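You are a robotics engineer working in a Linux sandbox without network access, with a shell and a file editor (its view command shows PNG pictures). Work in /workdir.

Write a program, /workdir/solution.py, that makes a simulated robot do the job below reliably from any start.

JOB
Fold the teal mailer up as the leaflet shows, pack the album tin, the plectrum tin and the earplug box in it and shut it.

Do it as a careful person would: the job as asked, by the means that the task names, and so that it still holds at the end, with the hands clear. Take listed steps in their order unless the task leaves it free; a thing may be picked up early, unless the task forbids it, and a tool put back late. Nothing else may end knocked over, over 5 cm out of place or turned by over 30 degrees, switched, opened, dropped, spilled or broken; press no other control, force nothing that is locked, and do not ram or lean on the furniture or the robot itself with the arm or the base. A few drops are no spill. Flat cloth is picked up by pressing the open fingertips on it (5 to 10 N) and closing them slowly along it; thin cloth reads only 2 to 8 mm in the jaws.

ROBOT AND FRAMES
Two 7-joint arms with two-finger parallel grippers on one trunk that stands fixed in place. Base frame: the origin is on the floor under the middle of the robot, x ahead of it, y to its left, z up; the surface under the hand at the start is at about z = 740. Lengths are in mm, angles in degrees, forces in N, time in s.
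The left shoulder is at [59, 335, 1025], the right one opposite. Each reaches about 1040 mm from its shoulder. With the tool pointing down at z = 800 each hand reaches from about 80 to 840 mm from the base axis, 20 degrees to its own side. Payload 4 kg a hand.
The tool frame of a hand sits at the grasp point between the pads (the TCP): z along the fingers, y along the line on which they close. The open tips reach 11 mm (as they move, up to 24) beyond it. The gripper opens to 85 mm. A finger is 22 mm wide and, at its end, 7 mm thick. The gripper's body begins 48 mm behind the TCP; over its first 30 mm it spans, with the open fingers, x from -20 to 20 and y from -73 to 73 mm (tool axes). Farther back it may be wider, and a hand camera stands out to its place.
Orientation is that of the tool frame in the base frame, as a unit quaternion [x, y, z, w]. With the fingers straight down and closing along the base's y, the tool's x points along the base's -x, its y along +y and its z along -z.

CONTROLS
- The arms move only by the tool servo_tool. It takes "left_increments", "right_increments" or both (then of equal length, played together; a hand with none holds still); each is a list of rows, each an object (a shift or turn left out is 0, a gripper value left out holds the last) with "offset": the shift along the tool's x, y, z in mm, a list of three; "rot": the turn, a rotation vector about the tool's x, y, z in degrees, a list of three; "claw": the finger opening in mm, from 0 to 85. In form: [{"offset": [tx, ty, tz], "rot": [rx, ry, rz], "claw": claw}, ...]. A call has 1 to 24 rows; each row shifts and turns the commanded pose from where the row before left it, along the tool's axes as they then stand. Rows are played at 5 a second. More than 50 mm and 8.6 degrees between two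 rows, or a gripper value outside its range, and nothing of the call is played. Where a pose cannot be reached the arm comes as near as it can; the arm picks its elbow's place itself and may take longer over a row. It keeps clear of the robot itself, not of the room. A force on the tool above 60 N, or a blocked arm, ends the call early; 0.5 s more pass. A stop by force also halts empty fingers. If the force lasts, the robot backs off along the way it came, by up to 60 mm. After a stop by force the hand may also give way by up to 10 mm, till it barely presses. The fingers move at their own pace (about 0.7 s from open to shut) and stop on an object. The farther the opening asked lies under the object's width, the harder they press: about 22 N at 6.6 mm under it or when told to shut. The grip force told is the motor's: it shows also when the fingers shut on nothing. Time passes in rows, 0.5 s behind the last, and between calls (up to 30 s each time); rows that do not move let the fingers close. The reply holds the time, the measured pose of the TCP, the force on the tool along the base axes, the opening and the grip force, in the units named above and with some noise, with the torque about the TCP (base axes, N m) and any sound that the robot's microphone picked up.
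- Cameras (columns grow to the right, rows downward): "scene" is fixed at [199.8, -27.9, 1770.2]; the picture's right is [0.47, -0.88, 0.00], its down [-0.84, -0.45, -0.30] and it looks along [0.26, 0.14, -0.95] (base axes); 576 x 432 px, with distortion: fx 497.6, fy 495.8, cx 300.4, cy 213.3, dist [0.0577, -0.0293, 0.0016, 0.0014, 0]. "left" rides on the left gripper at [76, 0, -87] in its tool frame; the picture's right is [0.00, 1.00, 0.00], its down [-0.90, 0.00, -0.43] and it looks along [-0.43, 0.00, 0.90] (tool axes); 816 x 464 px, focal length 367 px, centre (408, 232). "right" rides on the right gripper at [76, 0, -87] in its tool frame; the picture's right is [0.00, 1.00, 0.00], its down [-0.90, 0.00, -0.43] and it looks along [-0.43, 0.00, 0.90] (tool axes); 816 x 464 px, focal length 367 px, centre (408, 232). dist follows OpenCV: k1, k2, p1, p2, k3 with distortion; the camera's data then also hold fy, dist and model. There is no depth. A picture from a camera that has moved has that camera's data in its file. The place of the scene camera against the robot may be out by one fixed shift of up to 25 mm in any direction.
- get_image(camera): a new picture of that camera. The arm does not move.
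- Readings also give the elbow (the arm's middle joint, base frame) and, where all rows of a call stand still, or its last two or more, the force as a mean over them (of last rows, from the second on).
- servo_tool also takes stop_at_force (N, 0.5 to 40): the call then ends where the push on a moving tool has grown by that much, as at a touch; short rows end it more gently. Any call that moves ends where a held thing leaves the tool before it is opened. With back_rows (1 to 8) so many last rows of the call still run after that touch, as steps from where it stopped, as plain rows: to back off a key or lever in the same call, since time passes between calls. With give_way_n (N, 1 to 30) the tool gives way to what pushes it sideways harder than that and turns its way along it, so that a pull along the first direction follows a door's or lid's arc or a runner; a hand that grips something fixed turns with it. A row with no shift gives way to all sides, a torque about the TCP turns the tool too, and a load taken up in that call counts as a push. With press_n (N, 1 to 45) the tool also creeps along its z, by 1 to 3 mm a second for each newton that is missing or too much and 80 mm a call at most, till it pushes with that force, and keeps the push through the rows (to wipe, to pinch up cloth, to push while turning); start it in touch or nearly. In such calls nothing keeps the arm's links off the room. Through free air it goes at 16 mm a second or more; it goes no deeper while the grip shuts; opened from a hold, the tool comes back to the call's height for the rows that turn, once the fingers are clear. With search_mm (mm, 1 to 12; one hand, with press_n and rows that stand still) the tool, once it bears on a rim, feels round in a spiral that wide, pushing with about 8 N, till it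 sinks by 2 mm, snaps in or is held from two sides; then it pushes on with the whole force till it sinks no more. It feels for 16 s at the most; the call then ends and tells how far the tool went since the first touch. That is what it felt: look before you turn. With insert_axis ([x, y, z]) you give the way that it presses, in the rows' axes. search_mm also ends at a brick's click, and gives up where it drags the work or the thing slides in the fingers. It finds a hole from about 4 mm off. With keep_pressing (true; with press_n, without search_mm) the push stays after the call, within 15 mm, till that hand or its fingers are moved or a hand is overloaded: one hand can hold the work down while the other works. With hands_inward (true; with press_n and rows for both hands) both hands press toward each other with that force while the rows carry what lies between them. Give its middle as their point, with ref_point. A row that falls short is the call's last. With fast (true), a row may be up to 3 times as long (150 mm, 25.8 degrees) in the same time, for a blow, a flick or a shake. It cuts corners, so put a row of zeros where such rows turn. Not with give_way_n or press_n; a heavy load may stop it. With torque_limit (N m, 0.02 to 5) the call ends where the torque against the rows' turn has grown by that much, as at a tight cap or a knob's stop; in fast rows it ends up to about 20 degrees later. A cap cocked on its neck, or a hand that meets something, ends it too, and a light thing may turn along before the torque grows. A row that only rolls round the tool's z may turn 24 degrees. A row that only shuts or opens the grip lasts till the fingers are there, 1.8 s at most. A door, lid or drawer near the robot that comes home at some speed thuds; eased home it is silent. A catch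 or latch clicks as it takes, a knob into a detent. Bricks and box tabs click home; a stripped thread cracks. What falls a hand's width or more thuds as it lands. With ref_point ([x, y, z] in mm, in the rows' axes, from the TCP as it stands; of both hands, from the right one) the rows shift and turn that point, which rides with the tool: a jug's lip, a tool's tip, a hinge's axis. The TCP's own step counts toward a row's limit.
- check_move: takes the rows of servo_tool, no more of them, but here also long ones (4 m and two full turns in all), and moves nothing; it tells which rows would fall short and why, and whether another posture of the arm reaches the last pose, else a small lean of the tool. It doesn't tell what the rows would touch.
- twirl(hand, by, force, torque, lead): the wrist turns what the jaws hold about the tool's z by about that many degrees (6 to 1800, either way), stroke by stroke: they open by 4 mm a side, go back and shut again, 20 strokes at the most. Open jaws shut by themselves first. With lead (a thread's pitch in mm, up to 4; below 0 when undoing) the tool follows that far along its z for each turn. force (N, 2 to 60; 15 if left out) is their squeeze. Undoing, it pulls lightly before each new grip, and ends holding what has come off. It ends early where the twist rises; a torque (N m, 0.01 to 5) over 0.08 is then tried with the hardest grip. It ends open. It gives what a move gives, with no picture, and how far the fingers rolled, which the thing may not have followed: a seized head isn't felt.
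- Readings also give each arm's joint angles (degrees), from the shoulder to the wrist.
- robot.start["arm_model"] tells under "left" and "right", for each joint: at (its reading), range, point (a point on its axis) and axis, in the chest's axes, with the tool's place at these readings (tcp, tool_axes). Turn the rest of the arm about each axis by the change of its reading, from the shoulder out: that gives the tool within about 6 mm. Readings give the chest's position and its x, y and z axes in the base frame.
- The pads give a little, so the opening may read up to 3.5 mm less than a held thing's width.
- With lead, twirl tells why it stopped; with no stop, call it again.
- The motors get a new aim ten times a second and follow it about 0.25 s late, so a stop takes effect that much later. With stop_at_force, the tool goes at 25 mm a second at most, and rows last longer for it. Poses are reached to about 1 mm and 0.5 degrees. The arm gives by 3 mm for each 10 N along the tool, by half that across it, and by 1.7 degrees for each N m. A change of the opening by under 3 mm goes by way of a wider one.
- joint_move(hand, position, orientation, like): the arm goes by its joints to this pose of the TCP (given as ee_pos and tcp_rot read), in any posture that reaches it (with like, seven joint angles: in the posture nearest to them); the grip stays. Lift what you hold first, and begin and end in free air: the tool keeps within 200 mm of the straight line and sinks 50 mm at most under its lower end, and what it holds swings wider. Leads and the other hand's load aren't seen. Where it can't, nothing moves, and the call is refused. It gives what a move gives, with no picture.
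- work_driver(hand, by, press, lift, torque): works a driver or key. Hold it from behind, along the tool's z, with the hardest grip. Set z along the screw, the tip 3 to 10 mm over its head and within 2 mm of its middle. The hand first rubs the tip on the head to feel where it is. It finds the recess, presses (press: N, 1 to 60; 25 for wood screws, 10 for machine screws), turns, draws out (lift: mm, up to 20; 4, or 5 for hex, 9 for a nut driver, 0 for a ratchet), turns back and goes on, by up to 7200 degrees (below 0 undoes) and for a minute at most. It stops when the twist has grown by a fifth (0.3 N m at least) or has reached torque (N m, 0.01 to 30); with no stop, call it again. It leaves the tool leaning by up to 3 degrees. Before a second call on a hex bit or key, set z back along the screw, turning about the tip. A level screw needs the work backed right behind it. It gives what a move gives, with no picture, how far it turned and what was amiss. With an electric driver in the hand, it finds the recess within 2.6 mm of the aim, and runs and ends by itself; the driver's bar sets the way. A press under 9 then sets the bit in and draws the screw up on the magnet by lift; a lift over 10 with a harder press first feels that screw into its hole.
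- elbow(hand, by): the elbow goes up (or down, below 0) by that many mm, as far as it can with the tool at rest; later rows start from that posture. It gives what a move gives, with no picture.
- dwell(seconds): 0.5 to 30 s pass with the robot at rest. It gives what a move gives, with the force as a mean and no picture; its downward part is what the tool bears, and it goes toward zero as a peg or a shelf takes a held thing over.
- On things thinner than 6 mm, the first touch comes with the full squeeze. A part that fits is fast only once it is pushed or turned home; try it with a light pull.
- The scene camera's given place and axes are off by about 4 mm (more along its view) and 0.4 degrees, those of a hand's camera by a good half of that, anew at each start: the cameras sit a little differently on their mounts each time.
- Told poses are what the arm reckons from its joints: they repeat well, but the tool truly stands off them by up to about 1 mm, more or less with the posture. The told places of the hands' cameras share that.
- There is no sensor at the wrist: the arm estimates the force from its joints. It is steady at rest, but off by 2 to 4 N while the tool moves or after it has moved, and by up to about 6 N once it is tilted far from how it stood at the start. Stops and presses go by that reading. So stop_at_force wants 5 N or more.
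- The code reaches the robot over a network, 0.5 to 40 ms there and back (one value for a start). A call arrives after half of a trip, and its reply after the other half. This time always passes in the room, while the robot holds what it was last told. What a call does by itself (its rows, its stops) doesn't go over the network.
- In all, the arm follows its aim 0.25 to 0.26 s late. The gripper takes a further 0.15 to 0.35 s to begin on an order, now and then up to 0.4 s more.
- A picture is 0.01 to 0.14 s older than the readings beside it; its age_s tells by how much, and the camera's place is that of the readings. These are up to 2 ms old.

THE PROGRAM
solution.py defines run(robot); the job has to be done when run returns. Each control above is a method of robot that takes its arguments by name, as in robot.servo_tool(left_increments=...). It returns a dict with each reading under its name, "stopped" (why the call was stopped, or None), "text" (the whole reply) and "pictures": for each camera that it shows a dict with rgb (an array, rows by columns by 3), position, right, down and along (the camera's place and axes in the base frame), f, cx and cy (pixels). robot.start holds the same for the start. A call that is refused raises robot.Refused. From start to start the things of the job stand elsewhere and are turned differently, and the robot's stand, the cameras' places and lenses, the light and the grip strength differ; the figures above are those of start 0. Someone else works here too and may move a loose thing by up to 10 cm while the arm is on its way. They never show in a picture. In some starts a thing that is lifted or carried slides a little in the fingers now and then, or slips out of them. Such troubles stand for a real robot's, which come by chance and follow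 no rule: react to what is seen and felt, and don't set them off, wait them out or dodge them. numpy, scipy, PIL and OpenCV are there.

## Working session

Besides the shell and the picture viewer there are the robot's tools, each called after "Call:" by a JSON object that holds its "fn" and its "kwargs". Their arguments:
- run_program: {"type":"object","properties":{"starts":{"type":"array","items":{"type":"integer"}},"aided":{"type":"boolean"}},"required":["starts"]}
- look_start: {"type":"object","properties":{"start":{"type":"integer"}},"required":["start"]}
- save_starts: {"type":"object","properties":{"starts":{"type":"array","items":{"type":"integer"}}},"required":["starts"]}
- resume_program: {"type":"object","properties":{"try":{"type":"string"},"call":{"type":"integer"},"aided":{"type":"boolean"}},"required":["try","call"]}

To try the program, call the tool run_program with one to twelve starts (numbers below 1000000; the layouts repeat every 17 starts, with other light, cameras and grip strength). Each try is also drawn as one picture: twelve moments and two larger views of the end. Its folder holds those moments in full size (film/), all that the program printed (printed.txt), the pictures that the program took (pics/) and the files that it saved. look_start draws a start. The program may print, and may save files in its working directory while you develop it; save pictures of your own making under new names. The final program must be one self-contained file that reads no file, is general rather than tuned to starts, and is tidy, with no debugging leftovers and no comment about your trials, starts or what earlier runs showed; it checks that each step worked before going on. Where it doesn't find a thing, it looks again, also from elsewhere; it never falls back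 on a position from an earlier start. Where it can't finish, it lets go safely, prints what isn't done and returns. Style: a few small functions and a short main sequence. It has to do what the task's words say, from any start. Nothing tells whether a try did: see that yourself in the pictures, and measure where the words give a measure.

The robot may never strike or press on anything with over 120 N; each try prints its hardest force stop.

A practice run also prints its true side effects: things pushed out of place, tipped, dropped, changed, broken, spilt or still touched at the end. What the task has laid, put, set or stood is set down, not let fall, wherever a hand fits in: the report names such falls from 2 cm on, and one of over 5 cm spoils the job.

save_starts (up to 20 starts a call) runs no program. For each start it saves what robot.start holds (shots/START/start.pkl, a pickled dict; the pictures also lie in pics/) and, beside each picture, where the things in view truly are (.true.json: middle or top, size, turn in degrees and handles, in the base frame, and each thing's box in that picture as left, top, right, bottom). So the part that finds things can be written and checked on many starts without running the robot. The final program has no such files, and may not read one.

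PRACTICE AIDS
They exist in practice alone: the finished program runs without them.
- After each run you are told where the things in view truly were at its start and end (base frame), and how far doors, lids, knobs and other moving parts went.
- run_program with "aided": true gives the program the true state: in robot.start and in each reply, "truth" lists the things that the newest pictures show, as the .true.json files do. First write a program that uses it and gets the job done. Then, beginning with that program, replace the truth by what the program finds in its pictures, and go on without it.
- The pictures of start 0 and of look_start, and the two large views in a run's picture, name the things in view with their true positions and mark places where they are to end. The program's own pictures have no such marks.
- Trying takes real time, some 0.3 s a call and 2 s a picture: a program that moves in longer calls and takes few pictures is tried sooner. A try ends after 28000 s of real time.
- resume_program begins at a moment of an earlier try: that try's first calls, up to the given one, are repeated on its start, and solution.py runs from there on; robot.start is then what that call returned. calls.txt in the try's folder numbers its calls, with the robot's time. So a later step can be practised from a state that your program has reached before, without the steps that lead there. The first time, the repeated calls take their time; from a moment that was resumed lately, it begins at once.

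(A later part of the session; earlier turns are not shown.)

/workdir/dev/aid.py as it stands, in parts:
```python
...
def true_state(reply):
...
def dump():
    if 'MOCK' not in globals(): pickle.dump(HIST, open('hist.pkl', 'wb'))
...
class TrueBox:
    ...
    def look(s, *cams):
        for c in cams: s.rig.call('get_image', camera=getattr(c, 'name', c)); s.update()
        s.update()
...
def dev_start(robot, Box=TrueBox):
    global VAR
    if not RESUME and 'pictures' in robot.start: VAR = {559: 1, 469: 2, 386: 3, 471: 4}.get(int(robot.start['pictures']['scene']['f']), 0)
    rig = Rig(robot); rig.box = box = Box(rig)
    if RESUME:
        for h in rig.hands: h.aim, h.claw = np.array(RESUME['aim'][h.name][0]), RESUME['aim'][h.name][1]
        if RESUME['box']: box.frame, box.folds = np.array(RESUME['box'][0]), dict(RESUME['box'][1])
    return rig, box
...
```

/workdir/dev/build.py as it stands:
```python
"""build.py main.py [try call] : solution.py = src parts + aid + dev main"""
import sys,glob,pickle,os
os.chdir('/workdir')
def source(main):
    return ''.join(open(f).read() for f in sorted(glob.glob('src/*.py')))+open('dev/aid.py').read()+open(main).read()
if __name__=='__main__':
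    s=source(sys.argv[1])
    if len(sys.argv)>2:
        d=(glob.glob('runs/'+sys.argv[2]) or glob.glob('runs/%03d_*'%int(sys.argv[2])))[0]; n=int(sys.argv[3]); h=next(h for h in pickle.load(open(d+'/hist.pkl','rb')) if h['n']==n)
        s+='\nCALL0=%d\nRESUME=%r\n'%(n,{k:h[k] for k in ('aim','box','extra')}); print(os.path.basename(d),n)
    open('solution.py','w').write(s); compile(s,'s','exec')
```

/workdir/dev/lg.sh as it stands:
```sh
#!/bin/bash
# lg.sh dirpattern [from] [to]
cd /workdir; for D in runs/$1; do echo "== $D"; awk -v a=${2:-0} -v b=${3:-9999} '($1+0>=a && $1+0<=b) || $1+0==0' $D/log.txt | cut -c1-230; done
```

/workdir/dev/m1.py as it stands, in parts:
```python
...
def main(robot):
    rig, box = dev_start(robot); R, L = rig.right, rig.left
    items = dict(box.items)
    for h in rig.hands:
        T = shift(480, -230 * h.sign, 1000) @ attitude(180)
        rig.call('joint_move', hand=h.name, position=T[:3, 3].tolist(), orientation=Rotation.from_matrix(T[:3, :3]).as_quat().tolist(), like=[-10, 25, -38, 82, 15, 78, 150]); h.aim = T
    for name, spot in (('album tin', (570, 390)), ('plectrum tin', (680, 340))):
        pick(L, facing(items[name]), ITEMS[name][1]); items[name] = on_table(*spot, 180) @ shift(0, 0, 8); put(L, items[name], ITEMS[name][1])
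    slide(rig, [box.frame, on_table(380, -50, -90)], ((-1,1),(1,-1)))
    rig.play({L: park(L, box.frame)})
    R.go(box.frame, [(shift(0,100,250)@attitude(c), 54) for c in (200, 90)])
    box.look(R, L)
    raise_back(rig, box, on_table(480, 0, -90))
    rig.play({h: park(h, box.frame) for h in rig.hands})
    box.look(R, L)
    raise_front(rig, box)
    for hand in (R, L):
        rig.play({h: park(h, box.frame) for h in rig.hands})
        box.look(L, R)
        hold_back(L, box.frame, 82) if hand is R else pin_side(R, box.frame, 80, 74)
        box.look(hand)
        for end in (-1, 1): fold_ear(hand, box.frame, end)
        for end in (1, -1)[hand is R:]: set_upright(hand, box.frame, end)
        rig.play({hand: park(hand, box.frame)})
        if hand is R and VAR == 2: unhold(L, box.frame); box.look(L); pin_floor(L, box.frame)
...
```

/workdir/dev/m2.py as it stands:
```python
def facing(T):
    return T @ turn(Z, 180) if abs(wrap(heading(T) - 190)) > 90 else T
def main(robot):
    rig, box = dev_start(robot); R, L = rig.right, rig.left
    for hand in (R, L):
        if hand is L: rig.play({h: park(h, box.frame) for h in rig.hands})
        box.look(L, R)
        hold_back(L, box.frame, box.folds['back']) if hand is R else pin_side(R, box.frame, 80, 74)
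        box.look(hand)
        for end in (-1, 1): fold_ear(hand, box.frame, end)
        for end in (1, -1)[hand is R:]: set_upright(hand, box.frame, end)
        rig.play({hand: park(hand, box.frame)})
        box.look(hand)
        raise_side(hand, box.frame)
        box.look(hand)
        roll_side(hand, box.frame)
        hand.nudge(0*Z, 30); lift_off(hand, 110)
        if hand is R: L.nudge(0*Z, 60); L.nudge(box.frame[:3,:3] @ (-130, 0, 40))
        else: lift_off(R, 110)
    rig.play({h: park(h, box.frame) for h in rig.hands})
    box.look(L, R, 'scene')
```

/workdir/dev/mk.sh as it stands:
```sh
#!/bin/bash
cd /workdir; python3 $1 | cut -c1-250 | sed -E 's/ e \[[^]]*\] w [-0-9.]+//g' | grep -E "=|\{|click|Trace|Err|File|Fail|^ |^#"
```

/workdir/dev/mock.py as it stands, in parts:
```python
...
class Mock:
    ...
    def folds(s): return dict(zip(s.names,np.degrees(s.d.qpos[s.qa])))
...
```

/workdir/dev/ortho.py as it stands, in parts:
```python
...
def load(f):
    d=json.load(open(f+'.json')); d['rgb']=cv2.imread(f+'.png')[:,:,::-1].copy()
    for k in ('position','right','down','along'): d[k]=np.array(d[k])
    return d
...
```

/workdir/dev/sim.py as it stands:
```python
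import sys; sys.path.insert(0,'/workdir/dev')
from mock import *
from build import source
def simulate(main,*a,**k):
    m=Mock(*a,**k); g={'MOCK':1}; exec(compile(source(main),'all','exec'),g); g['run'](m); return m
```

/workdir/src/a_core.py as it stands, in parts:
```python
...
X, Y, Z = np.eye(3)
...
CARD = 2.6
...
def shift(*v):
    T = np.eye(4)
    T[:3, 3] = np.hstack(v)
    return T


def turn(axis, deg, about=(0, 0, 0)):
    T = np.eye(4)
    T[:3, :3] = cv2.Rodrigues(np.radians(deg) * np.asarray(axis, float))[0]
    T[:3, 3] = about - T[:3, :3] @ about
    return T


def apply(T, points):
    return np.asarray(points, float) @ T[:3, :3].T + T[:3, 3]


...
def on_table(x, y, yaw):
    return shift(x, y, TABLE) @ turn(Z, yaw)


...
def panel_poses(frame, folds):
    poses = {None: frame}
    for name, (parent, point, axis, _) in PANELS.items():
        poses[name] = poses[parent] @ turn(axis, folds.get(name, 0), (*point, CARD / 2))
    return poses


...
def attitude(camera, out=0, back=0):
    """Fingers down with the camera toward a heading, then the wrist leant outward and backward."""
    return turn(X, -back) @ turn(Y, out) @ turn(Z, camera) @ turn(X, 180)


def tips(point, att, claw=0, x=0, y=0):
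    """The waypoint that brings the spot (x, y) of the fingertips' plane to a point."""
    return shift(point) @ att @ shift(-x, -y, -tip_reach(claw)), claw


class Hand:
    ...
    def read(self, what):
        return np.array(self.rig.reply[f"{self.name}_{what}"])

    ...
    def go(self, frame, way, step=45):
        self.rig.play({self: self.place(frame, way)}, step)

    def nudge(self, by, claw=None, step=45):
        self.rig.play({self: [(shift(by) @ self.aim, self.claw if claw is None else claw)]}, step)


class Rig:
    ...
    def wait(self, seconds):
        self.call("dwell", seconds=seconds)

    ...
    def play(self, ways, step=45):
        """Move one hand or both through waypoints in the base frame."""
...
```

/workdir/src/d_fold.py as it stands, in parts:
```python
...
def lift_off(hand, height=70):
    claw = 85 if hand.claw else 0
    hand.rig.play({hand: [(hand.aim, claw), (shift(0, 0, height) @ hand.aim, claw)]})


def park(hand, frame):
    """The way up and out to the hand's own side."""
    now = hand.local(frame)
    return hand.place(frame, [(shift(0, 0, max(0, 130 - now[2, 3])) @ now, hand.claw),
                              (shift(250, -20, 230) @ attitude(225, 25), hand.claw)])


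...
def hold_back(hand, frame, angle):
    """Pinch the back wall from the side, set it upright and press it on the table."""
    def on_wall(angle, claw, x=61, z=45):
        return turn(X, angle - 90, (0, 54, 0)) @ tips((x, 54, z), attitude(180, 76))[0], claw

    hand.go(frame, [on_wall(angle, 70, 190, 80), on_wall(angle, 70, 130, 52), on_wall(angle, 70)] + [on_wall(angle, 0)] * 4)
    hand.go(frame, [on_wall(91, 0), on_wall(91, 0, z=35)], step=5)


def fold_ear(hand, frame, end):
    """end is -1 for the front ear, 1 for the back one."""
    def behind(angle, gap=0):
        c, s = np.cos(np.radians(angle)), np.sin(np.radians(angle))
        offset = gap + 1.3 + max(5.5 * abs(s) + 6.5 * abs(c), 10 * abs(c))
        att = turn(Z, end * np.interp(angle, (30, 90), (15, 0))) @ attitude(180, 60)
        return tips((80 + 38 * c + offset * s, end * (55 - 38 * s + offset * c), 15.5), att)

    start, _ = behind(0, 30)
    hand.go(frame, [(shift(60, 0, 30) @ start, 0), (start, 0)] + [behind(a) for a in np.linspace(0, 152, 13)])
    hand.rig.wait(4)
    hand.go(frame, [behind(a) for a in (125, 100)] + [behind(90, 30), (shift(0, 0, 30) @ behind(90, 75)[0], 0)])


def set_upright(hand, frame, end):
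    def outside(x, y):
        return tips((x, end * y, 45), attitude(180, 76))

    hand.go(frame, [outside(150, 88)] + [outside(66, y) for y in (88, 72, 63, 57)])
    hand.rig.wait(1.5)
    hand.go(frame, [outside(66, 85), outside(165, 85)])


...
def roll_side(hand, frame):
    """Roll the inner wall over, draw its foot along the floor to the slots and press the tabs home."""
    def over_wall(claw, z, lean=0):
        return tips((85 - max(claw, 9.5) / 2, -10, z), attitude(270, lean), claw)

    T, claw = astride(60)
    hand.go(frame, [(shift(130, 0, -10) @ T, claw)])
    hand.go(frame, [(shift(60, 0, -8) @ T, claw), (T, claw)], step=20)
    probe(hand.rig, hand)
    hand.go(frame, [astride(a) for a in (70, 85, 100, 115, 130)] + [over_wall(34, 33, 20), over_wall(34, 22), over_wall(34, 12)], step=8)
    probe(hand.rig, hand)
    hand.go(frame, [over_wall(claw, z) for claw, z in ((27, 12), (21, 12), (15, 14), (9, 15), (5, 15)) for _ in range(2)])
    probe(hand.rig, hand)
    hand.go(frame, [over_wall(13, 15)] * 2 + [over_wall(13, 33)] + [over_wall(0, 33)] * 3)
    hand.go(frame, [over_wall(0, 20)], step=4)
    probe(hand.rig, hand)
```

```bash
cd /workdir; dev/lg.sh 034_start1 54 125 | grep -v -E "lift_off|main|pick|put" | sed -E 's/ w [-0-9.]+//g'; for s in 35; do dev/lg.sh 034_start$s 54 135 | grep -E "==|tab|click|Error|stopped" | sed -E 's/ e \[[^]]*\]//g'; done
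```

```text
== runs/034_start1
57 132s hold_back L [-60.4 59.9 45.4] e [0.2 0.5 0.8] F [2.2 -0.2 0.2] BOX [483.3 -1.0 -88.8 0.0] Lbe=-1 lid=-20
58 133s hold_back L [-60.3 53.0 45.9] e [0.4 1.0 10.8] F [-0.4 0.9 17.9] back=92
60 139s fold_ear R [51.8 -26.6 16.1] e [-0.3 0.2 0.5] F [-2.0 2.2 6.4] BOX [482.8 -0.3 -89.7 0.0] Rfe=145 front=83
62 145s fold_ear R [162.3 -15.3 45.7] e [0.2 0.3 0.1] F [-0.7 -0.5 4.5] Rfe=83
63 150s fold_ear R [50.7 28.3 15.2] e [-0.2 0.8 -0.3] F [-2.5 -3.5 4.8] BOX [484.1 -1.4 -88.6 0.0] Rbe=155
65 156s fold_ear R [162.0 17.9 44.9] e [0.4 1.1 -0.6] F [-1.5 -1.6 5.7] Rbe=90
66 158s set_upright R [62.3 -65.8 45.5] e [0.4 -2.7 0.5] F [2.4 -7.2 5.2] BOX [487.6 -2.7 -87.1 1.0] Lbe=-2 front=93
68 161s set_upright R [164.6 -86.4 44.2] e [0.1 0.4 -0.8] F [-2.0 -1.1 6.0] BOX [484.8 -1.0 -88.7 0.0] Lbe=-1
71 167s pry R [247.7 -0.9 0.4] e [6.1 0.3 0.6] F [9.6 -0.4 6.6]
72 169s pry R [247.1 2.3 5.9] e [6.7 0.4 -1.5] F [8.4 -0.4 1.3] BOX [484.1 0.3 -89.3 0.0] Rinner=4 Rtop=4
73 171s lift_panel R [100.8 1.6 131.3] e [0.2 0.8 -1.0] F [2.6 -0.4 1.4] Rinner=8 Rtop=15 Rwall=78
74 173s raise_side R [38.5 1.8 67.5] e [0.2 1.2 1.5] F [-1.4 0.2 8.1] Rinner=40 Rtop=68 Rwall=90 Rfe=90 front=86
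76 178s raise_side R [234.4 1.6 173.7] e [-0.2 0.6 0.3] F [-0.9 -1.6 2.5] Rinner=20
78 182s roll_side R [203.3 -9.2 55.5] e [0.3 0.9 -0.4] F [-2.2 -0.5 7.3] Rtop=36 Rwall=48
79 184s roll_side R [73.6 -8.9 66.1] e [0.3 1.1 0.1] F [-0.9 -1.6 3.9] Rtop=42 Rwall=88 Rinner=23
      87.7 42.3 22.8 tab [17.4 110.6] grip 0.5 None 91.6
80 187s roll_side R [69.7 -7.6 14.6] e [2.0 2.2 2.6] F [4.9 -2.0 8.2] Rinner=84 Rtop=74
      89.1 74.3 83.8 tab [49.8 7.6] grip 1.7 84.7 91.1
81 190s roll_side R [80.6 -8.5 13.4] e [0.0 0.9 -1.5] F [0.7 -0.5 -3.6] Rwall=90 Rinner=111 Rtop=69
      90.0 69.0 111.1 tab [77.0 2.5] grip 27.4 84.7 91.2
82 192s roll_side R [80.7 -8.4 32.5] e [0.4 1.3 -0.2] F [-2.7 -0.2 -0.3] Rinner=114 Rtop=66
83 193s roll_side R [80.4 -8.2 31.7] e [0.2 1.0 12.0] F [3.2 -2.7 22.3]
      90.2 65.9 114.0 tab [76.9 2.8] grip 39.6 84.7 91.2
86 198s unhold L [-60.1 52.9 45.3] e [0.0 1.0 2.1] F [1.9 3.5 2.2]
87 201s unhold L [-65.4 52.7 46.2] e [-0.1 1.0 1.7] F [2.8 1.4 -2.2] Lbe=-6 back=83
88 202s unhold L [-195.7 53.2 85.0] e [-0.5 0.4 0.7] F [1.2 1.3 -1.3] Rwall=51
89 204s unhold L [-243.4 -17.5 213.4] e [-0.5 0.2 0.2] F [1.3 0.8 0.2]
93 210s pin_side R [70.8 1.1 83.4] e [-3.0 0.9 14.7] F [-1.5 -1.7 39.4] Rinner=74 Rtop=44 Rbe=96 Rfe=90
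95 215s fold_ear L [-52.1 -27.7 16.2] e [-0.8 0.1 0.6] F [0.9 1.4 -0.8] BOX [483.9 -0.6 -88.6 0.0] Lfe=148 Rbe=99 Rfe=92
97 221s fold_ear L [-163.1 -15.6 46.2] e [-1.1 0.1 0.6] F [1.9 0.5 -3.3] Lfe=85
98 225s fold_ear L [-51.8 29.0 16.5] e [-0.7 0.2 1.0] F [-0.1 0.0 -1.1] Lbe=150 Rfe=94
99 230s fold_ear back=84
100 232s fold_ear L [-161.9 18.4 45.5] e [-0.1 0.8 0.0] F [1.0 -0.1 -1.6] Lbe=86
101 234s set_upright L [-65.5 72.3 45.8] e [-3.7 6.3 0.8] F [-1.3 8.8 -1.7] BOX [478.8 -0.0 -85.6 0.0] Rfe=96
103 237s set_upright L [-159.0 101.3 44.7] e [-0.6 0.7 -0.3] F [2.2 0.7 -3.1]
104 241s set_upright L [-62.8 -70.2 45.5] e [0.2 -2.6 0.5] F [-1.2 -3.5 -2.4] BOX [491.1 -1.0 -91.9 0.0] Rbe=102 Rfe=100
106 244s set_upright L [-160.5 -100.8 45.6] e [-0.2 0.2 0.6] F [2.0 0.6 -1.2]
109 251s pry L [-247.8 -0.6 0.5] e [-6.2 0.7 0.7] F [-8.6 1.7 1.8]
110 252s pry L [-246.5 1.7 7.2] e [-7.2 0.7 -0.3] F [-7.8 0.4 1.0] Linner=5 Ltop=5
111 255s lift_panel L [-100.9 0.8 132.3] e [-1.5 0.4 -0.1] F [-0.8 0.9 0.1] Linner=8 Ltop=12 Lwall=79
112 257s raise_side L [-38.5 0.6 66.9] e [-1.3 0.6 0.9] F [-0.7 0.1 2.1] Linner=10 Ltop=95 Lwall=89 Lbe=89 Lfe=89
113 259s raise_side Rwall=49
114 262s raise_side L [-234.9 0.1 174.1] e [-1.4 -0.0 0.6] F [-0.5 1.6 -1.3] Linner=1 Ltop=52
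116 265s roll_side L [-203.4 -8.9 56.1] e [-0.3 0.5 0.1] F [0.5 0.2 -0.3] Rfe=101 front=87 Lwall=47
117 268s roll_side L [-74.1 -9.2 66.3] e [-1.1 0.8 0.4] F [-1.3 0.7 -2.2] Ltop=59 Lwall=87 Rbe=104
      87.3 59.2 1.7 tab [-19.4 114.1] grip 0.3 None None
118 271s roll_side L [-68.8 -9.0 12.9] e [-1.1 0.9 0.9] F [-0.9 1.6 1.6] Linner=60 Lwall=90 Ltop=98
      90.3 97.8 59.7 tab [-48.8 4.4] grip 1.2 87.5 None
119 273s roll_side L [-80.5 -9.6 14.8] e [-0.3 0.4 -0.1] F [2.4 0.8 -4.2] Linner=109 Ltop=71
      89.9 71.4 108.7 tab [-76.9 2.2] grip 28.5 None None
120 275s roll_side L [-80.0 -9.6 33.5] e [-0.2 0.4 0.8] F [-0.6 1.5 -1.4] Ltop=79 Linner=101 Rfe=104
121 276s roll_side L [-79.8 -9.5 33.3] e [-0.0 0.4 13.6] F [-3.4 -4.9 22.6]
      90.3 79.4 101.0 tab [-77.0 1.2] grip 40.1 None None
== runs/034_start35
      89.1 55.0 6.3 tab [16.0 112.0] grip 0.6 None 91.7
      89.0 75.1 82.9 tab [49.7 7.6] grip 2.5 85.8 91.1
      90.0 68.9 111.1 tab [76.9 2.5] grip 11.3 85.8 91.2
      90.0 69.4 110.7 tab [77.0 2.4] grip 26.1 85.8 91.2
      87.8 57.9 1.7 tab [-19.4 115.1] grip 0.4 None None
      90.3 99.1 56.4 tab [-46.5 5.2] grip 1.7 88.6 None
      90.0 70.7 109.3 tab [-76.8 2.3] grip 13.6 None None
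130 300s roll_side L [-80.5 -7.4 32.9] w 9.5 F [-1.6 -0.8 -0.4] Ltop=81 Linner=99 Rfe=100 Rbe=102 heard: click, click
      90.3 81.1 99.3 tab [-77.0 1.0] grip 25.6 None None
```

```bash
cd /workdir
sed -i 's/on_wall(91, 0), on_wall(91, 0, z=35)/on_wall(87.5, 0), on_wall(87.5, 0, z=35)/' src/d_fold.py
python3 - <<'EOF'
import sys,pickle,glob
sys.path.insert(0,'/workdir/dev'); MOCK=1
exec(open('/workdir/src/a_core.py').read()); exec(open('/workdir/dev/aid.py').read())
for r in ('034_start35','031_start35'):
  H=pickle.load(open(f'/workdir/runs/{r}/hist.pkl','rb')); last=None
  for h in H:
    it=true_state(h['reply'])[2].get('plectrum tin')
    if it is not None and (last is None or np.abs(it-last).max()>3): print(r,h['n'],h['control'],h['reply']['clock'],it[:3,3],h['reply']['left_ee_pos']); last=it
EOF
dev/lg.sh 034_start35 140 160 | cut -c1-120; grep -h click runs/034_start1/log.txt
python3 - <<'EOF'
s=open('/workdir/dev/m1.py').read()
a=s.index("    items = dict"); b=s.index("    for hand in (R, L):")
s=s[:a]+"    items = {n: on_table(*p) @ shift(0,0,8) for n, p in (('album tin', (570, 390, 180)), ('plectrum tin', (680, 340, 180)), ('earplug box', (663, -289, 156)))}\n"+s[b:]
open('/workdir/dev/m2.py','w').write(s)
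EOF
python3 dev/build.py dev/m2.py 034_start1 53
```

```text
034_start35 1 joint_move 1.2 [640. 144. 748.] [479.8, 230.1, 1000.2]
034_start35 9 servo_tool 21.5 [640. 143. 858.] [639.9, 143.5, 876.5]
034_start35 10 servo_tool 23.4 [680. 339. 857.] [679.7, 339.6, 875.8]
034_start35 11 servo_tool 25.3 [681. 340. 748.] [680.6, 339.5, 766.6]
034_start35 150 servo_tool 334.4 [734. 313. 748.] [678.0, 341.4, 766.8]
031_start35 1 joint_move 1.2 [640. 144. 748.] [479.7, 230.3, 999.9]
031_start35 9 servo_tool 20.9 [640. 144. 858.] [639.8, 144.0, 875.7]
031_start35 10 servo_tool 22.8 [680. 340. 858.] [680.5, 339.8, 876.4]
031_start35 11 servo_tool 24.7 [681. 339. 748.] [680.4, 339.2, 765.6]
031_start35 130 servo_tool 297.8 [680. 340. 859.] [677.4, 340.0, 876.8]
031_start35 131 servo_tool 300.9 [477. 209. 892.] [477.3, 209.4, 910.7]
031_start35 132 servo_tool 303.7 [481.  -1. 876.] [478.3, -1.1, 894.5]
031_start35 133 servo_tool 305.7 [480.   0. 767.] [477.6, 0.1, 785.3]
== runs/034_start35
141 317s pick L [-392.8 81.2 3.8] e [-0.2 0.1 0.8] w 50.1 F [0.3 -1.2 1.3]
142 318s pick L [-393.1 81.6 114.1] e [-0.6 -0.6 1.1] w 50.1 F [0.8 0.3 0.2]
143 320s main L [-210.1 0.5 150.4] e [-0.1 -0.0 1.2] w 50.1 F [0.2 -1.8 -0.6]
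144 323s put L [-0.1 5.9 116.5] e [0.0 1.7 0.9] w 50.1 F [0.7 -1.0 -1.1]
145 325s put L [0.5 5.8 6.7] e [0.6 1.6 2.1] w 50.1 F [0.4 -0.8 2.3]
146 327s put L [-0.6 5.8 128.9] e [-0.6 1.8 1.9] w 57.1 F [0.7 -1.8 -0.2]
147 329s main L [-242.5 -19.5 213.9] e [-0.7 -0.2 1.4] w 57.1 F [0.7 -1.2 0.7]
148 331s main L [-343.9 189.7 186.0] e [-2.0 -0.9 0.9] w 85.1 F [1.3 -0.2 -0.1]
150 334s pick L [-343.5 191.1 3.6] e [-1.4 0.2 1.2] w 30.0 F [0.8 -0.5 0.7]
151 336s pick L [-343.1 191.2 114.3] e [-1.3 -0.5 1.9] w 30.0 F [-0.1 -0.1 -1.2]
152 338s main L [-210.2 1.2 147.9] e [-0.3 0.5 1.3] w 30.0 F [0.3 -1.2 0.2]
153 340s put L [-1.0 6.0 132.1] e [-1.0 1.8 1.1] w 30.0 F [1.2 -0.4 0.5]
154 342s put L [-0.3 5.9 20.9] e [-0.2 1.7 0.9] w 30.0 F [-0.1 -1.8 0.1]
155 345s put L [-1.2 5.1 144.3] e [-1.2 1.0 1.8] w 43.1 F [0.7 -0.9 0.7]
156 347s main L [-241.4 -19.7 211.4] e [-0.9 -0.4 1.2] w 43.1 F [0.3 -0.9 0.1]
157 350s main R [288.4 169.6 184.8] e [1.4 0.4 0.4] w 85.1 F [-0.7 -1.3 -0.5]
159 353s pick R [286.8 168.5 3.5] e [-0.3 0.2 0.5] w 41.7 F [0.1 0.3 -0.9]
160 355s pick R [287.5 168.0 113.7] e [0.0 0.0 0.7] w 41.7 F [1.5 0.5 -0.6]
034_start1 53
```

Call:
{"fn": "resume_program", "kwargs": {"try": "034_start1", "call": 53, "aided": true}}

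```text
start 1: the program ran to its end; ended at 342 s after 106 calls; force stops 0; side effects: none; picture: runs/035_start1/film.png
truly, at the start (base frame, mm): teal mailer middle [429.0, -82.0, 741.0], turned -85.0 degrees; album tin middle [444.0, 276.0, 748.0], turned -146.0 degrees; teal mailer inside top [433.0, -81.0, 743.0], turned -85.0 degrees; plectrum tin middle [640.0, 145.0, 748.0], turned -165.0 degrees; earplug box middle [663.0, -289.0, 748.0], turned 156.0 degrees; teal mailer left inner wall middle [413.0, 114.0, 741.0], turned to 0.0 degrees (shut 90.0, open 0.0); teal mailer left wall top middle [416.0, 76.0, 741.0], turned to 0.0 degrees (shut 90.0, open 0.0); teal mailer left back ear middle [508.0, 29.0, 741.0], turned to 0.0 degrees (shut 90.0, open 0.0); teal mailer left outer wall middle [419.0, 37.0, 741.0], turned to -0.0 degrees (shut 90.0, open 0.0); teal mailer left lid wing middle [597.0, 31.0, 741.0], turned to 0.0 degrees (shut 90.0, open 0.0); teal mailer right back ear middle [526.0, -178.0, 741.0], turned to 0.0 degrees (shut 90.0, open 0.0); teal mailer right wall top middle [443.0, -239.0, 741.0], turned to 0.0 degrees (shut 90.0, open 0.0); teal mailer right outer wall middle [440.0, -200.0, 741.0], turned to -0.0 degrees (shut 90.0, open 0.0); teal mailer right inner wall middle [446.0, -277.0, 741.0], turned to 0.0 degrees (shut 90.0, open 0.0); teal mailer right lid wing middle [614.0, -164.0, 741.0], turned to 0.0 degrees (shut 90.0, open 0.0); teal mailer back wall middle [519.0, -74.0, 741.0], turned to -0.0 degrees (shut 90.0, open 0.0)
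truly, at the end (base frame, mm): teal mailer middle [479.0, -31.0, 741.0], turned -87.0 degrees; album tin middle [481.0, -31.0, 751.0], turned -177.0 degrees; teal mailer inside top [483.0, -31.0, 743.0], turned -87.0 degrees; plectrum tin middle [483.0, -31.0, 767.0], turned -177.0 degrees; earplug box middle [482.0, -30.0, 783.0], turned -177.0 degrees; teal mailer left lid wing middle [559.0, 72.0, 858.0], turned to 0.0 degrees (shut 90.0, open 0.0); teal mailer right lid wing middle [570.0, -125.0, 857.0], turned to -1.5 degrees (shut 90.0, open 0.0); teal mailer right wall top middle [483.0, -111.0, 812.0], turned to 93.9 degrees (shut 90.0, open 0.0); teal mailer left inner wall middle [468.0, 164.0, 742.0], turned to 0.2 degrees (shut 90.0, open 0.0); teal mailer left wall top middle [470.0, 126.0, 742.0], turned to 0.0 degrees (shut 90.0, open 0.0); teal mailer right outer wall middle [483.0, -115.0, 777.0], turned to 89.6 degrees (shut 90.0, open 0.0); teal mailer left front ear middle [442.0, 49.0, 777.0], turned to 85.5 degrees (shut 90.0, open 0.0); teal mailer right front ear middle [451.0, -113.0, 777.0], turned to 89.5 degrees (shut 90.0, open 0.0); teal mailer right inner wall middle [483.0, -108.0, 777.0], turned to 85.5 degrees (shut 90.0, open 0.0); teal mailer left back ear middle [507.0, 51.0, 778.0], turned to 87.1 degrees (shut 90.0, open 0.0); teal mailer right back ear middle [516.0, -110.0, 778.0], turned to 89.4 degrees (shut 90.0, open 0.0)
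truly, parts that move: teal mailer left inner wall turns from 90 (shut) to 0 (open) degrees: 0 at the start, 0 to 1.2 on the way, 0.2 at the end; teal mailer left wall top turns from 90 (shut) to 0 (open) degrees: 0 at the start, -1 to 0.8 on the way, 0 at the end; teal mailer left back ear turns from 90 (shut) to 0 (open) degrees: 0 at the start, -34.6 to 152.1 on the way, 87.1 at the end; teal mailer left outer wall turns from 90 (shut) to 0 (open) degrees: -0 at the start, -1.3 to 1.2 on the way, 0.1 at the end; teal mailer left lid wing turns from 90 (shut) to 0 (open) degrees: 0 at the start, 0 to 0 on the way, 0 at the end; teal mailer right back ear turns from 90 (shut) to 0 (open) degrees: 0 at the start, -34.6 to 154.5 on the way, 89.4 at the end; teal mailer right wall top turns from 90 (shut) to 0 (open) degrees: 0 at the start, -0.1 to 97.6 on the way, 93.9 at the end; teal mailer right outer wall turns from 90 (shut) to 0 (open) degrees: -0 at the start, -0.1 to 90.3 on the way, 89.6 at the end
```

```bash
cd /workdir; dev/lg.sh 035_start1 | grep -E "==|tab|click|Error|stopped|BOX|front=|back=" | sed -E 's/ e \[[^]]*\]//g'; tail -3 runs/035*/calls.txt | cut -c1-100
```

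```text
== runs/035_start1
54 127s main L [-247.2 -17.3 221.0] w 85.0 F [1.7 1.1 -1.0] R [240.7 -35.6 215.8] w 70.7 F [0.1 0.5 3.0] BOX [481.9 -0.8 -89.2 0.0] Rfe=-12 Lfe=-12 Lbe=-14 Rbe=-14
57 132s hold_back L [-60.3 59.8 45.5] w 2.8 F [2.2 -0.1 0.2] BOX [483.3 -1.1 -88.9 0.0] Lbe=-1 back=82 lid=-20 front=87
58 133s hold_back L [-59.9 55.9 45.7] w 2.8 F [-1.2 1.5 17.0] BOX [483.2 -0.0 -88.9 0.0] back=88
60 138s fold_ear R [51.6 -26.0 15.8] w 0.0 F [-2.5 0.1 6.0] BOX [482.3 0.1 -89.5 0.0] Rfe=145 front=84
64 153s fold_ear BOX [483.2 -0.6 -88.9 0.0]
66 158s set_upright R [61.3 -65.7 46.4] w 0.0 F [2.3 -7.8 8.1] BOX [487.1 -1.9 -87.4 2.0] Lbe=-2 back=90 front=93
68 161s set_upright R [163.2 -85.8 44.1] w 0.0 F [-3.2 -0.3 8.3] BOX [484.2 -0.7 -88.8 0.0] back=88
69 163s main R [239.1 -18.4 207.8] w 0.0 F [-0.4 -0.5 2.0] Lbe=-0 front=88
72 168s pry R [247.2 2.5 5.9] w 53.5 F [11.1 -1.4 3.9] BOX [484.0 1.0 -89.3 0.0] Rinner=4 Rtop=4
74 174s raise_side R [38.1 1.1 66.5] w 53.9 F [0.4 -0.1 4.8] Rinner=11 Rtop=94 Rwall=89 Rfe=89 front=86
      88.7 57.1 1.7 tab [18.2 115.0] grip 0.5 None 88.2
      90.3 97.6 58.9 tab [47.6 4.9] grip 1.9 85.4 88.0
81 190s roll_side R [80.7 -8.7 15.1] w 9.1 F [2.2 -1.5 1.9] Rinner=100 Rtop=80 heard: click, click
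      90.0 80.5 99.9 tab [77.0 1.1] grip 26.1 85.5 88.5
82 192s roll_side R [80.3 -9.8 32.3] w 9.4 F [1.0 -2.3 2.8] BOX [484.4 0.6 -89.1 3.0] back=91
83 194s roll_side R [80.4 -9.2 28.6] w 9.4 F [5.9 -7.6 19.2] BOX [483.3 0.6 -89.6 0.0] back=88
      90.3 81.5 98.8 tab [76.9 1.0] grip 40.3 85.5 88.4
101 232s set_upright L [-65.3 66.7 46.6] w 0.0 F [0.9 4.9 -1.7] BOX [479.0 -0.8 -86.4 0.0] back=91
102 234s set_upright BOX [477.8 -1.3 -85.7 0.0] Rwing=-2
104 239s set_upright L [-73.3 -67.1 46.4] w 0.0 F [0.9 0.6 -2.0] BOX [489.3 -9.2 -90.9 0.0] front=91 stopped in row 9 (right hand): the held thing left the tool; the commanded pose is now the measured one
105 240s set_upright L [-79.6 -66.1 45.5] w 0.0 F [1.6 1.3 -1.7] R [59.0 -4.7 70.8] w 59.8 F [-1.6 -1.4 11.2] BOX [489.0 -14.3 -90.6 9.0]
107 245s set_upright L [-176.2 -103.0 45.1] w 0.0 F [2.6 -0.2 -0.8] BOX [490.5 -16.9 -92.7 10.0] lid=-23
108 248s main L [-256.3 -37.5 208.7] w 0.0 F [1.8 0.0 -0.9] BOX [489.2 -17.7 -91.5 10.0]
110 251s pry L [-249.0 9.8 0.5] w 54.2 F [-3.1 1.8 2.6] BOX [487.8 -25.0 -89.0 0.0]
119 271s roll_side L [-69.3 -9.9 12.3] w 34.3 F [0.1 1.7 -0.2] BOX [487.3 -26.7 -88.3 0.0]
120 274s roll_side L [-80.3 -9.5 15.1] w 5.2 F [0.3 1.0 -0.7] BOX [486.7 -25.5 -88.5 0.0] Lfe=88
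125 283s lift_off R [49.9 1.3 183.4] w 85.0 F [-1.0 0.1 5.1] BOX [478.4 -31.1 -86.8 0.0] back=85
130 288s main L [-415.6 112.4 183.9] w 85.0 F [-0.6 0.6 0.6] front=87
157 342.3 s get_image
158 342.4 s get_image
159 342.4 s get_image
```

```bash
cd /workdir
python3 - <<'EOF'
p='/workdir/src/d_fold.py'; s=open(p).read()
a=s.index("def fold_ear"); b=s.index("def set_upright")
s=s[:a]+'''def hold_side(hand, frame):
    """Pinch a finished side wall from above and press it on the table."""
    def on_wall(z, claw):
        return tips((80, -20, z), attitude(270, 0, -14), claw)

    hand.go(frame, [on_wall(120, 45), on_wall(48, 45)] + [on_wall(46, 0)] * 4 + [on_wall(41, 0), on_wall(37, 0)])


def push_round(hand, frame, end, radius, height, angle, lean):
    """Push an upright flap round with a fingertip. It starts along X from the frame's origin and turns away from end * Y."""
    def behind(angle, gap=0):
        c, s = np.cos(np.radians(angle)), np.sin(np.radians(angle))
        offset = gap + 1.3 + max(5.5 * abs(s) + 6.5 * abs(c), 10 * abs(c))
        att = turn(Z, end * np.interp(angle, (30, 90), (15, 0))) @ attitude(180, lean)
        return tips((radius * c + offset * s, end * (offset * c - radius * s), height), att)

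    start, _ = behind(0, 30)
    hand.go(frame, [(shift(60, 0, 30) @ start, 0), (start, 0)] + [behind(a) for a in np.linspace(0, angle, 13)])
    hand.rig.wait(4)
    hand.go(frame, [behind(125), behind(100), behind(90, 30), (shift(0, 0, 30) @ behind(90, 75)[0], 0)])


def fold_ear(hand, frame, end):
    """end is -1 for the front ear, 1 for the back one."""
    push_round(hand, frame @ shift(80 * hand.sign, 55 * end, 0), end, 38, 15.5, 152, 60)


'''+s[b:]
s=s.replace('''    hand.go(frame, [over_wall(13, 15)] * 2 + [over_wall(13, 33)]''','''    hand.go(frame, [over_wall(15, 15)] * 4 + [over_wall(15, 33)]''')
open(p,'w').write(s)
EOF
cat > src/f_shut.py <<'EOF'


# ---------------------------------------------------------------- shutting

def lid_pose(lid, flap=0):
    """The poses of the lid and of its flap, the lid leaning forward from upright by so much."""
    poses = panel_poses(np.eye(4), {"back": 90, "lid": lid, "flap": flap})
    return poses["lid"], poses["flap"]


def crease_flap(hand, frame, lid, flap):
    def on_flap(lid, flap, claw, x=38):
        return lid_pose(lid, flap)[1] @ tips((x, 269, CARD / 2), attitude(270, 90))[0] @ turn(Z, 180), claw

    hand.go(frame, [on_flap(lid, flap, 70, 150), on_flap(lid, flap, 70)] + [on_flap(lid, flap, 0)] * 4)
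    hand.go(frame, [on_flap(-18, a, 0) for a in np.linspace(flap, 106, 14)])
    hand.rig.wait(2)
    hand.go(frame, [on_flap(-18, a, 0) for a in (95, 85, 75, 62)] + [on_flap(-18, 62, 50)] * 3 + [on_flap(-18, 62, 50, 170)])


def fold_wing(hand, frame, lid):
    push_round(hand, frame @ shift(72.1 * hand.sign, 54, 72.3) @ turn(X, lid), 1, 50, 52, 168, 72)


def pin_ridge(hand, frame):
    att = attitude(180, 58)
    hand.go(frame, [tips((x, -8, z), att, 50, x=-11) for x, z in ((130, 130), (83, 88), (82, 76), (84, 69), (85.5, 63))])


def over_corner(lid, flap, radius, lean):
    """One fingertip on the outside of the flap, the other behind the lid."""
    lid_T, flap_T = lid_pose(lid, flap)
    front, att = apply(flap_T, (0, 229.5 + radius, 0)), attitude(0, 0, -lean)
    claw = min(75, (apply(lid_T, (0, 229.5, 0)) - front) @ lid_T[:3, 2] / (-att[:3, 1] @ lid_T[:3, 2]))
    return tips(front, att, claw, y=claw / 2)


def on_lid(lid, claw, lean):
    return tips(apply(lid_pose(lid)[0], (0, 204, 0)), attitude(0, 0, -lean), claw, y=-claw / 2)


def shut_lid(hand, frame, lid, flap):
    def wide(lid, flap, gap=0):
        point = apply(lid_pose(lid, flap)[1], (0, 229.5 + 42, -gap))
        return tips(point, attitude(0), 62, y=31)

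    hand.go(frame, [(shift(0, 0, 50) @ wide(lid, flap, 10)[0], 62), wide(lid, flap, 10)])
    for way in ([wide(lid, flap), wide(0, 72), wide(10, 80)], [wide(20, 88)], [over_corner(30, 102, 42, 4)], [over_corner(40, 112, 42, 12)], [over_corner(50, 114, 40, 20)], [over_corner(56, 114, 39, 22), over_corner(62, 113, 37, 24)],
                [over_corner(72, 108, 24, 24)], [on_lid(73, 60, 20), on_lid(74, 60, 15)], [on_lid(82, 60, 8), on_lid(88, 60, 0)], [on_lid(93, 60, 0)]):
        hand.go(frame, way, step=10)
    hand.rig.wait(8)
    hand.go(frame, [on_lid(88, 60, 0), on_lid(80, 60, 0), (shift(0, 0, 100) @ on_lid(80, 60, 0)[0], 60)], step=15)
EOF
cat > dev/m3.py <<'EOF'
def lid_of(box): return box.folds.get('back', 88) - 90 + box.folds.get('lid', -20)
def closing(rig, box):
    R, L = rig.right, rig.left
    hold_side(R, box.frame); box.look(L)
    crease_flap(L, box.frame, lid_of(box), 0)
    box.look(L)
    fold_wing(L, box.frame, lid_of(box))
    R.nudge(8 * Z); R.nudge(0 * Z, 45); R.nudge(90 * Z)
    rig.play({h: park(h, box.frame) for h in rig.hands})
    box.look(L, R)
    hold_side(L, box.frame); box.look(R)
    fold_wing(R, box.frame, lid_of(box))
    L.nudge(8 * Z); L.nudge(0 * Z, 45); L.nudge(90 * Z)
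    rig.play({h: park(h, box.frame) for h in rig.hands})
    box.look(L, R)
    pin_ridge(L, box.frame); box.look(R)
    R.go(box.frame, [(shift(150, 0, 290) @ attitude(290), 62)])
    shut_lid(R, box.frame, lid_of(box), box.folds['flap'])
    lift_off(L)
    rig.play({h: park(h, box.frame) for h in rig.hands})
    rig.wait(5)
    box.look(L, R, 'scene')
def main(robot):
    rig, box = dev_start(robot); R, L = rig.right, rig.left
    rig.play({h: park(h, box.frame) for h in rig.hands})
    closing(rig, box)
EOF
cat > /tmp/t3.py <<'EOF'
import sys; sys.path.insert(0,'/workdir/dev')
from sim import *
f={'front':88,'back':88,'lid':-20}
for s in ('left','right'):
    for k in ('wall','top','inner','front ear','back ear'): f[s+' '+k]=90
m=simulate('dev/m3.py',482,0,-89,f,items=((486,0,0,2.7),(486,0,0,18.8),(486,0,0,35)))
import pickle; pickle.dump(m.film,open('/tmp/film.pkl','wb'))
EOF
dev/mk.sh /tmp/t3.py
```

```text
1 2s main L [-245.5 -20.0 220.3] R [245.5 -20.0 220.3] BOX [482.0 -0.0 -89.0 0.0] front=88 back=86 lid=-21 Rfe=90 Rbe=90 Rwall=90 Rtop=90 Rinner=90 Lfe=90 Lbe=90 Lwall=90 Ltop=90 Linner=90
5 13s crease_flap L [-37.5 46.3 174.3] back=88 lid=-14 flap=104
7 19s crease_flap L [-173.0 59.4 200.1] lid=-20 flap=55
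9 24s push_round L [-30.3 53.2 129.0] BOX [483.3 -2.4 -89.5 0.3] back=78 lid=-24 Lwing=137
10 28s push_round lid=-26
11 29s push_round L [-153.9 40.2 167.5] BOX [482.6 -0.0 -89.0 0.0] back=87 lid=-20 Lwing=78
20 43s push_round R [29.0 53.8 129.0] BOX [483.2 -0.5 -87.5 0.8] back=78 lid=-23 Rwing=139 {l.backbox>left wing 1}
22 49s push_round R [153.8 41.6 167.4] BOX [481.7 -1.2 -88.2 0.0] back=87 lid=-20 Rwing=79
32 62s shut_lid R [0.1 113.8 210.0] {!lim right j7 175} {!IK right 108} {!lim right j6 117}
33 65s shut_lid R [0.1 25.6 179.2] back=91 lid=-13 flap=89 {!IK right 167} {!lim right j6 117} {!lim right j7 175}
34 66s shut_lid R [0.2 9.7 162.1] flap=131 {!IK right 27} {!lim right j6 117}
35 67s shut_lid R [0.2 -6.6 138.8] flap=137 {!IK right 17} {!lim right j6 117}
36 68s shut_lid R [0.2 -11.5 122.1] flap=140 {!lim right j7 171}
37 69s shut_lid R [0.2 -17.4 109.0] back=87 lid=-20 flap=73 {r.follb>flap 1} {!lim right j7 167}
41 72s shut_lid R [0.3 -54.8 76.4] {!lim right j7 175}
42 73s shut_lid R [0.3 -54.9 69.5] {!lim right j7 175}
44 83s shut_lid R [0.4 -53.5 187.3] {!lim right j7 175}
45 84s lift_off L [-88.0 -8.0 147.6] Lwing=81
46 89s closing L [-245.1 -20.2 220.3] R [242.4 -19.7 213.0] Lwing=78 {!lim right j7 169}
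```

```bash
cd /workdir && python3 - <<'EOF'
p='/workdir/src/d_fold.py'; s=open(p).read()
a=s.index("def push_round"); b=s.index("def set_upright")
s=s[:a]+'''def fold_ear(hand, frame, end):
    """end is -1 for the front ear, 1 for the back one."""
    def behind(angle, gap=0):
        c, s = np.cos(np.radians(angle)), np.sin(np.radians(angle))
        offset = gap + 1.3 + max(5.5 * abs(s) + 6.5 * abs(c), 10 * abs(c))
        att = turn(Z, end * np.interp(angle, (30, 90), (15, 0))) @ attitude(180, 60)
        return tips((80 + 38 * c + offset * s, end * (55 - 38 * s + offset * c), 15.5), att)

    start, _ = behind(0, 30)
    hand.go(frame, [(shift(60, 0, 30) @ start, 0), (start, 0)] + [behind(a) for a in np.linspace(0, 152, 13)])
    hand.rig.wait(4)
    hand.go(frame, [behind(125), behind(100), behind(90, 30), (shift(0, 0, 30) @ behind(90, 75)[0], 0)])


'''+s[b:]
open(p,'w').write(s)
p='/workdir/src/f_shut.py'; s=open(p).read()
a=s.index("def fold_wing"); b=s.index("def pin_ridge")
s=s[:a]+'''def fold_wing(hand, frame, lid):
    """Push a wing round with one finger, then squeeze it against the lid with the other finger behind that."""
    def behind(angle, gap=0, out=0):
        c, s = np.cos(np.radians(angle)), np.sin(np.radians(angle))
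        offset = gap + 1.3 + 3.5 * s + 8 * max(c, 0)
        claw = 70 if angle < 100 else 42 * s + np.interp(angle, (100, 140), (25, 3))
        T, _ = tips((42 * c + offset * s + out, offset * c - 42 * s, 54), attitude(180, 76), claw, y=-claw / 2)
        return shift(72.1, 54, 72.3) @ turn(X, lid) @ T, claw

    hand.go(frame, [behind(0, 20, 70), behind(0, 20)] + [behind(a) for a in (*np.linspace(0, 160, 17), 160)])
    hand.rig.wait(4)
    hand.go(frame, [behind(a) for a in (145, 130, 115, 100, 90)] + [behind(90, 80)])


'''+s[b:]
a=s.index("def over_corner")
s=s[:a]+'''def over_corner(lid, flap, radius, lean, spare=0):
    """One fingertip on the outside of the flap, the other finger behind the lid."""
    lid_T, flap_T = lid_pose(lid, flap)
    front, att = apply(flap_T, (0, 229.5 + radius, 0)), attitude(0, 0, -lean)
    span, across = apply(lid_T, (0, 229.5, 0)) - front, -att[:3, 1]
    claw = max(span @ lid_T[:3, 2] / (across @ lid_T[:3, 2]), span @ across) + spare
    return tips(front, att, claw, y=claw / 2)


def on_lid(lid, claw, lean):
    return tips(apply(lid_pose(lid)[0], (0, 204, 0)), attitude(0, 0, -lean), claw, y=-claw / 2)


def shut_lid(hand, frame, lid, flap):
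    T, claw = over_corner(lid, 90, 44, -15, 30)
    hand.go(frame, [(shift(0, 0, 70) @ T, claw), (T, claw)])
    for way in ([over_corner(lid, 110, 44, -18, 20)], [over_corner(lid, 110, 44, -18)] * 2, [over_corner(0, 108, 44, -10), over_corner(20, 108, 43, 0)], [over_corner(40, 112, 42, 12)], [over_corner(50, 114, 40, 20)], [over_corner(56, 114, 39, 22), over_corner(62, 113, 37, 24)],
                [over_corner(72, 108, 24, 24)], [on_lid(73, 60, 20), on_lid(74, 60, 15)], [on_lid(82, 60, 8), on_lid(88, 60, 0)], [on_lid(93, 60, 0)]):
        hand.go(frame, way, step=10)
    hand.rig.wait(8)
    hand.go(frame, [on_lid(88, 60, 0), on_lid(80, 60, 0), (shift(0, 0, 100) @ on_lid(80, 60, 0)[0], 60)], step=15)
'''
open(p,'w').write(s)
p='/workdir/dev/m3.py'; s=open(p).read()
s=s.replace("[(shift(150, 0, 290) @ attitude(290), 62)]","[(shift(150, 0, 290) @ attitude(c), 62) for c in (120, 10)]")
open(p,'w').write(s)
EOF
dev/mk.sh /tmp/t3.py
```

```text
1 2s main L [-245.5 -20.0 220.3] R [245.5 -20.0 220.3] BOX [482.0 -0.0 -89.0 0.0] front=88 back=86 lid=-21 Rfe=90 Rbe=90 Rwall=90 Rtop=90 Rinner=90 Lfe=90 Lbe=90 Lwall=90 Ltop=90 Linner=90
5 13s crease_flap L [-37.5 46.3 174.3] back=88 lid=-14 flap=104
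7 19s crease_flap L [-173.0 59.4 200.1] lid=-20 flap=55
9 24s fold_wing L [-70.9 59.6 128.7] BOX [484.4 -5.4 -90.8 2.6] back=91 lid=10 flap=49 Lwing=72 {r.backbox>flap 1}
10 25s fold_wing L [-72.4 41.1 130.3] BOX [497.6 -16.1 -100.5 2.3] lid=15 flap=39 Lwing=80 {r.backbox>flap 2}
11 29s fold_wing BOX [498.9 -16.2 -101.5 2.9] {r.backbox>flap 2}
12 31s fold_wing L [-156.9 68.2 124.6] BOX [482.8 -0.0 -89.0 0.0] back=89 lid=2 flap=55 Lwing=43 {r.backbox>flap 2}
19 40s hold_side L [-80.2 -20.8 45.9] back=80 lid=14 flap=103 {l.backbox>flap 3}
21 45s fold_wing R [53.1 37.2 125.6] BOX [483.1 0.4 -88.2 0.9] back=85 lid=9 flap=111 Rwing=118 {l.backbox>flap 5}
22 47s fold_wing R [42.5 43.2 126.1] BOX [483.2 2.5 -87.9 1.4] back=90 lid=4 flap=115 Rwing=152 {l.backbox>flap 4}
23 51s fold_wing {l.backbox>flap 4}
24 52s fold_wing R [158.0 42.6 125.8] BOX [483.7 -0.3 -88.2 0.0] back=84 lid=14 flap=111 Rwing=88 {l.backbox>flap 3}
25 53s closing L [-79.9 -16.6 45.2] BOX [479.2 -1.3 -88.3 3.8] back=86 flap=107 {l.backbox>flap 3}
26 54s closing L [-79.7 -17.5 48.2] BOX [479.0 -1.3 -88.3 0.0] back=83 lid=12 {l.backbox>flap 3}
27 55s closing L [-79.9 -17.1 137.2] back=89 lid=2 flap=67 {l.backbox>flap 2}
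35 68s shut_lid R [0.0 45.1 167.9] back=86 lid=7 flap=87
36 69s shut_lid R [0.0 41.3 153.0] back=83 lid=11 flap=103
37 70s shut_lid R [0.0 31.9 155.7] back=87 lid=7 flap=106
38 72s shut_lid R [0.5 4.2 146.3] BOX [475.0 -22.3 -88.1 0.3] back=91 lid=19 Lwing=40
39 73s shut_lid R [-0.9 -4.5 126.2] BOX [468.7 -25.1 -87.9 0.0] lid=29 flap=118 Lwing=23
40 74s shut_lid R [-2.0 -11.6 112.1] BOX [466.6 -27.4 -87.4 0.1] lid=41 flap=121 Lwing=9
41 75s shut_lid R [-4.3 -16.8 96.6] BOX [466.0 -28.7 -87.0 0.0] lid=54 Lwing=-3
42 75s shut_lid R [-4.4 -18.1 90.0] BOX [463.3 -28.7 -87.2 0.0] lid=64 flap=128 Lwing=-11
43 77s shut_lid R [-4.9 -34.4 89.2] BOX [459.0 -28.8 -88.4 0.0] front=77 lid=66 flap=96
44 77s shut_lid R [-4.9 -40.2 77.9] lid=85 flap=92 Lwing=-22 {l.folla>left wing 2}
45 78s shut_lid R [-4.9 -40.6 73.1] lid=89 flap=89 Lwing=-26
46 86s shut_lid front=86
47 88s shut_lid R [-6.1 -38.8 187.3] front=80 lid=81 flap=94 Lwing=-19 {l.folla>left wing 2}
48 90s lift_off L [-115.9 13.8 147.7] BOX [458.6 -29.7 -88.0 0.0] front=78 lid=52 flap=71 Lwing=-10 {l.folla>left wing 2}
49 94s closing L [-252.1 -7.3 220.3] R [235.5 -2.6 213.0] front=88 {!lim right j7 -171}
```

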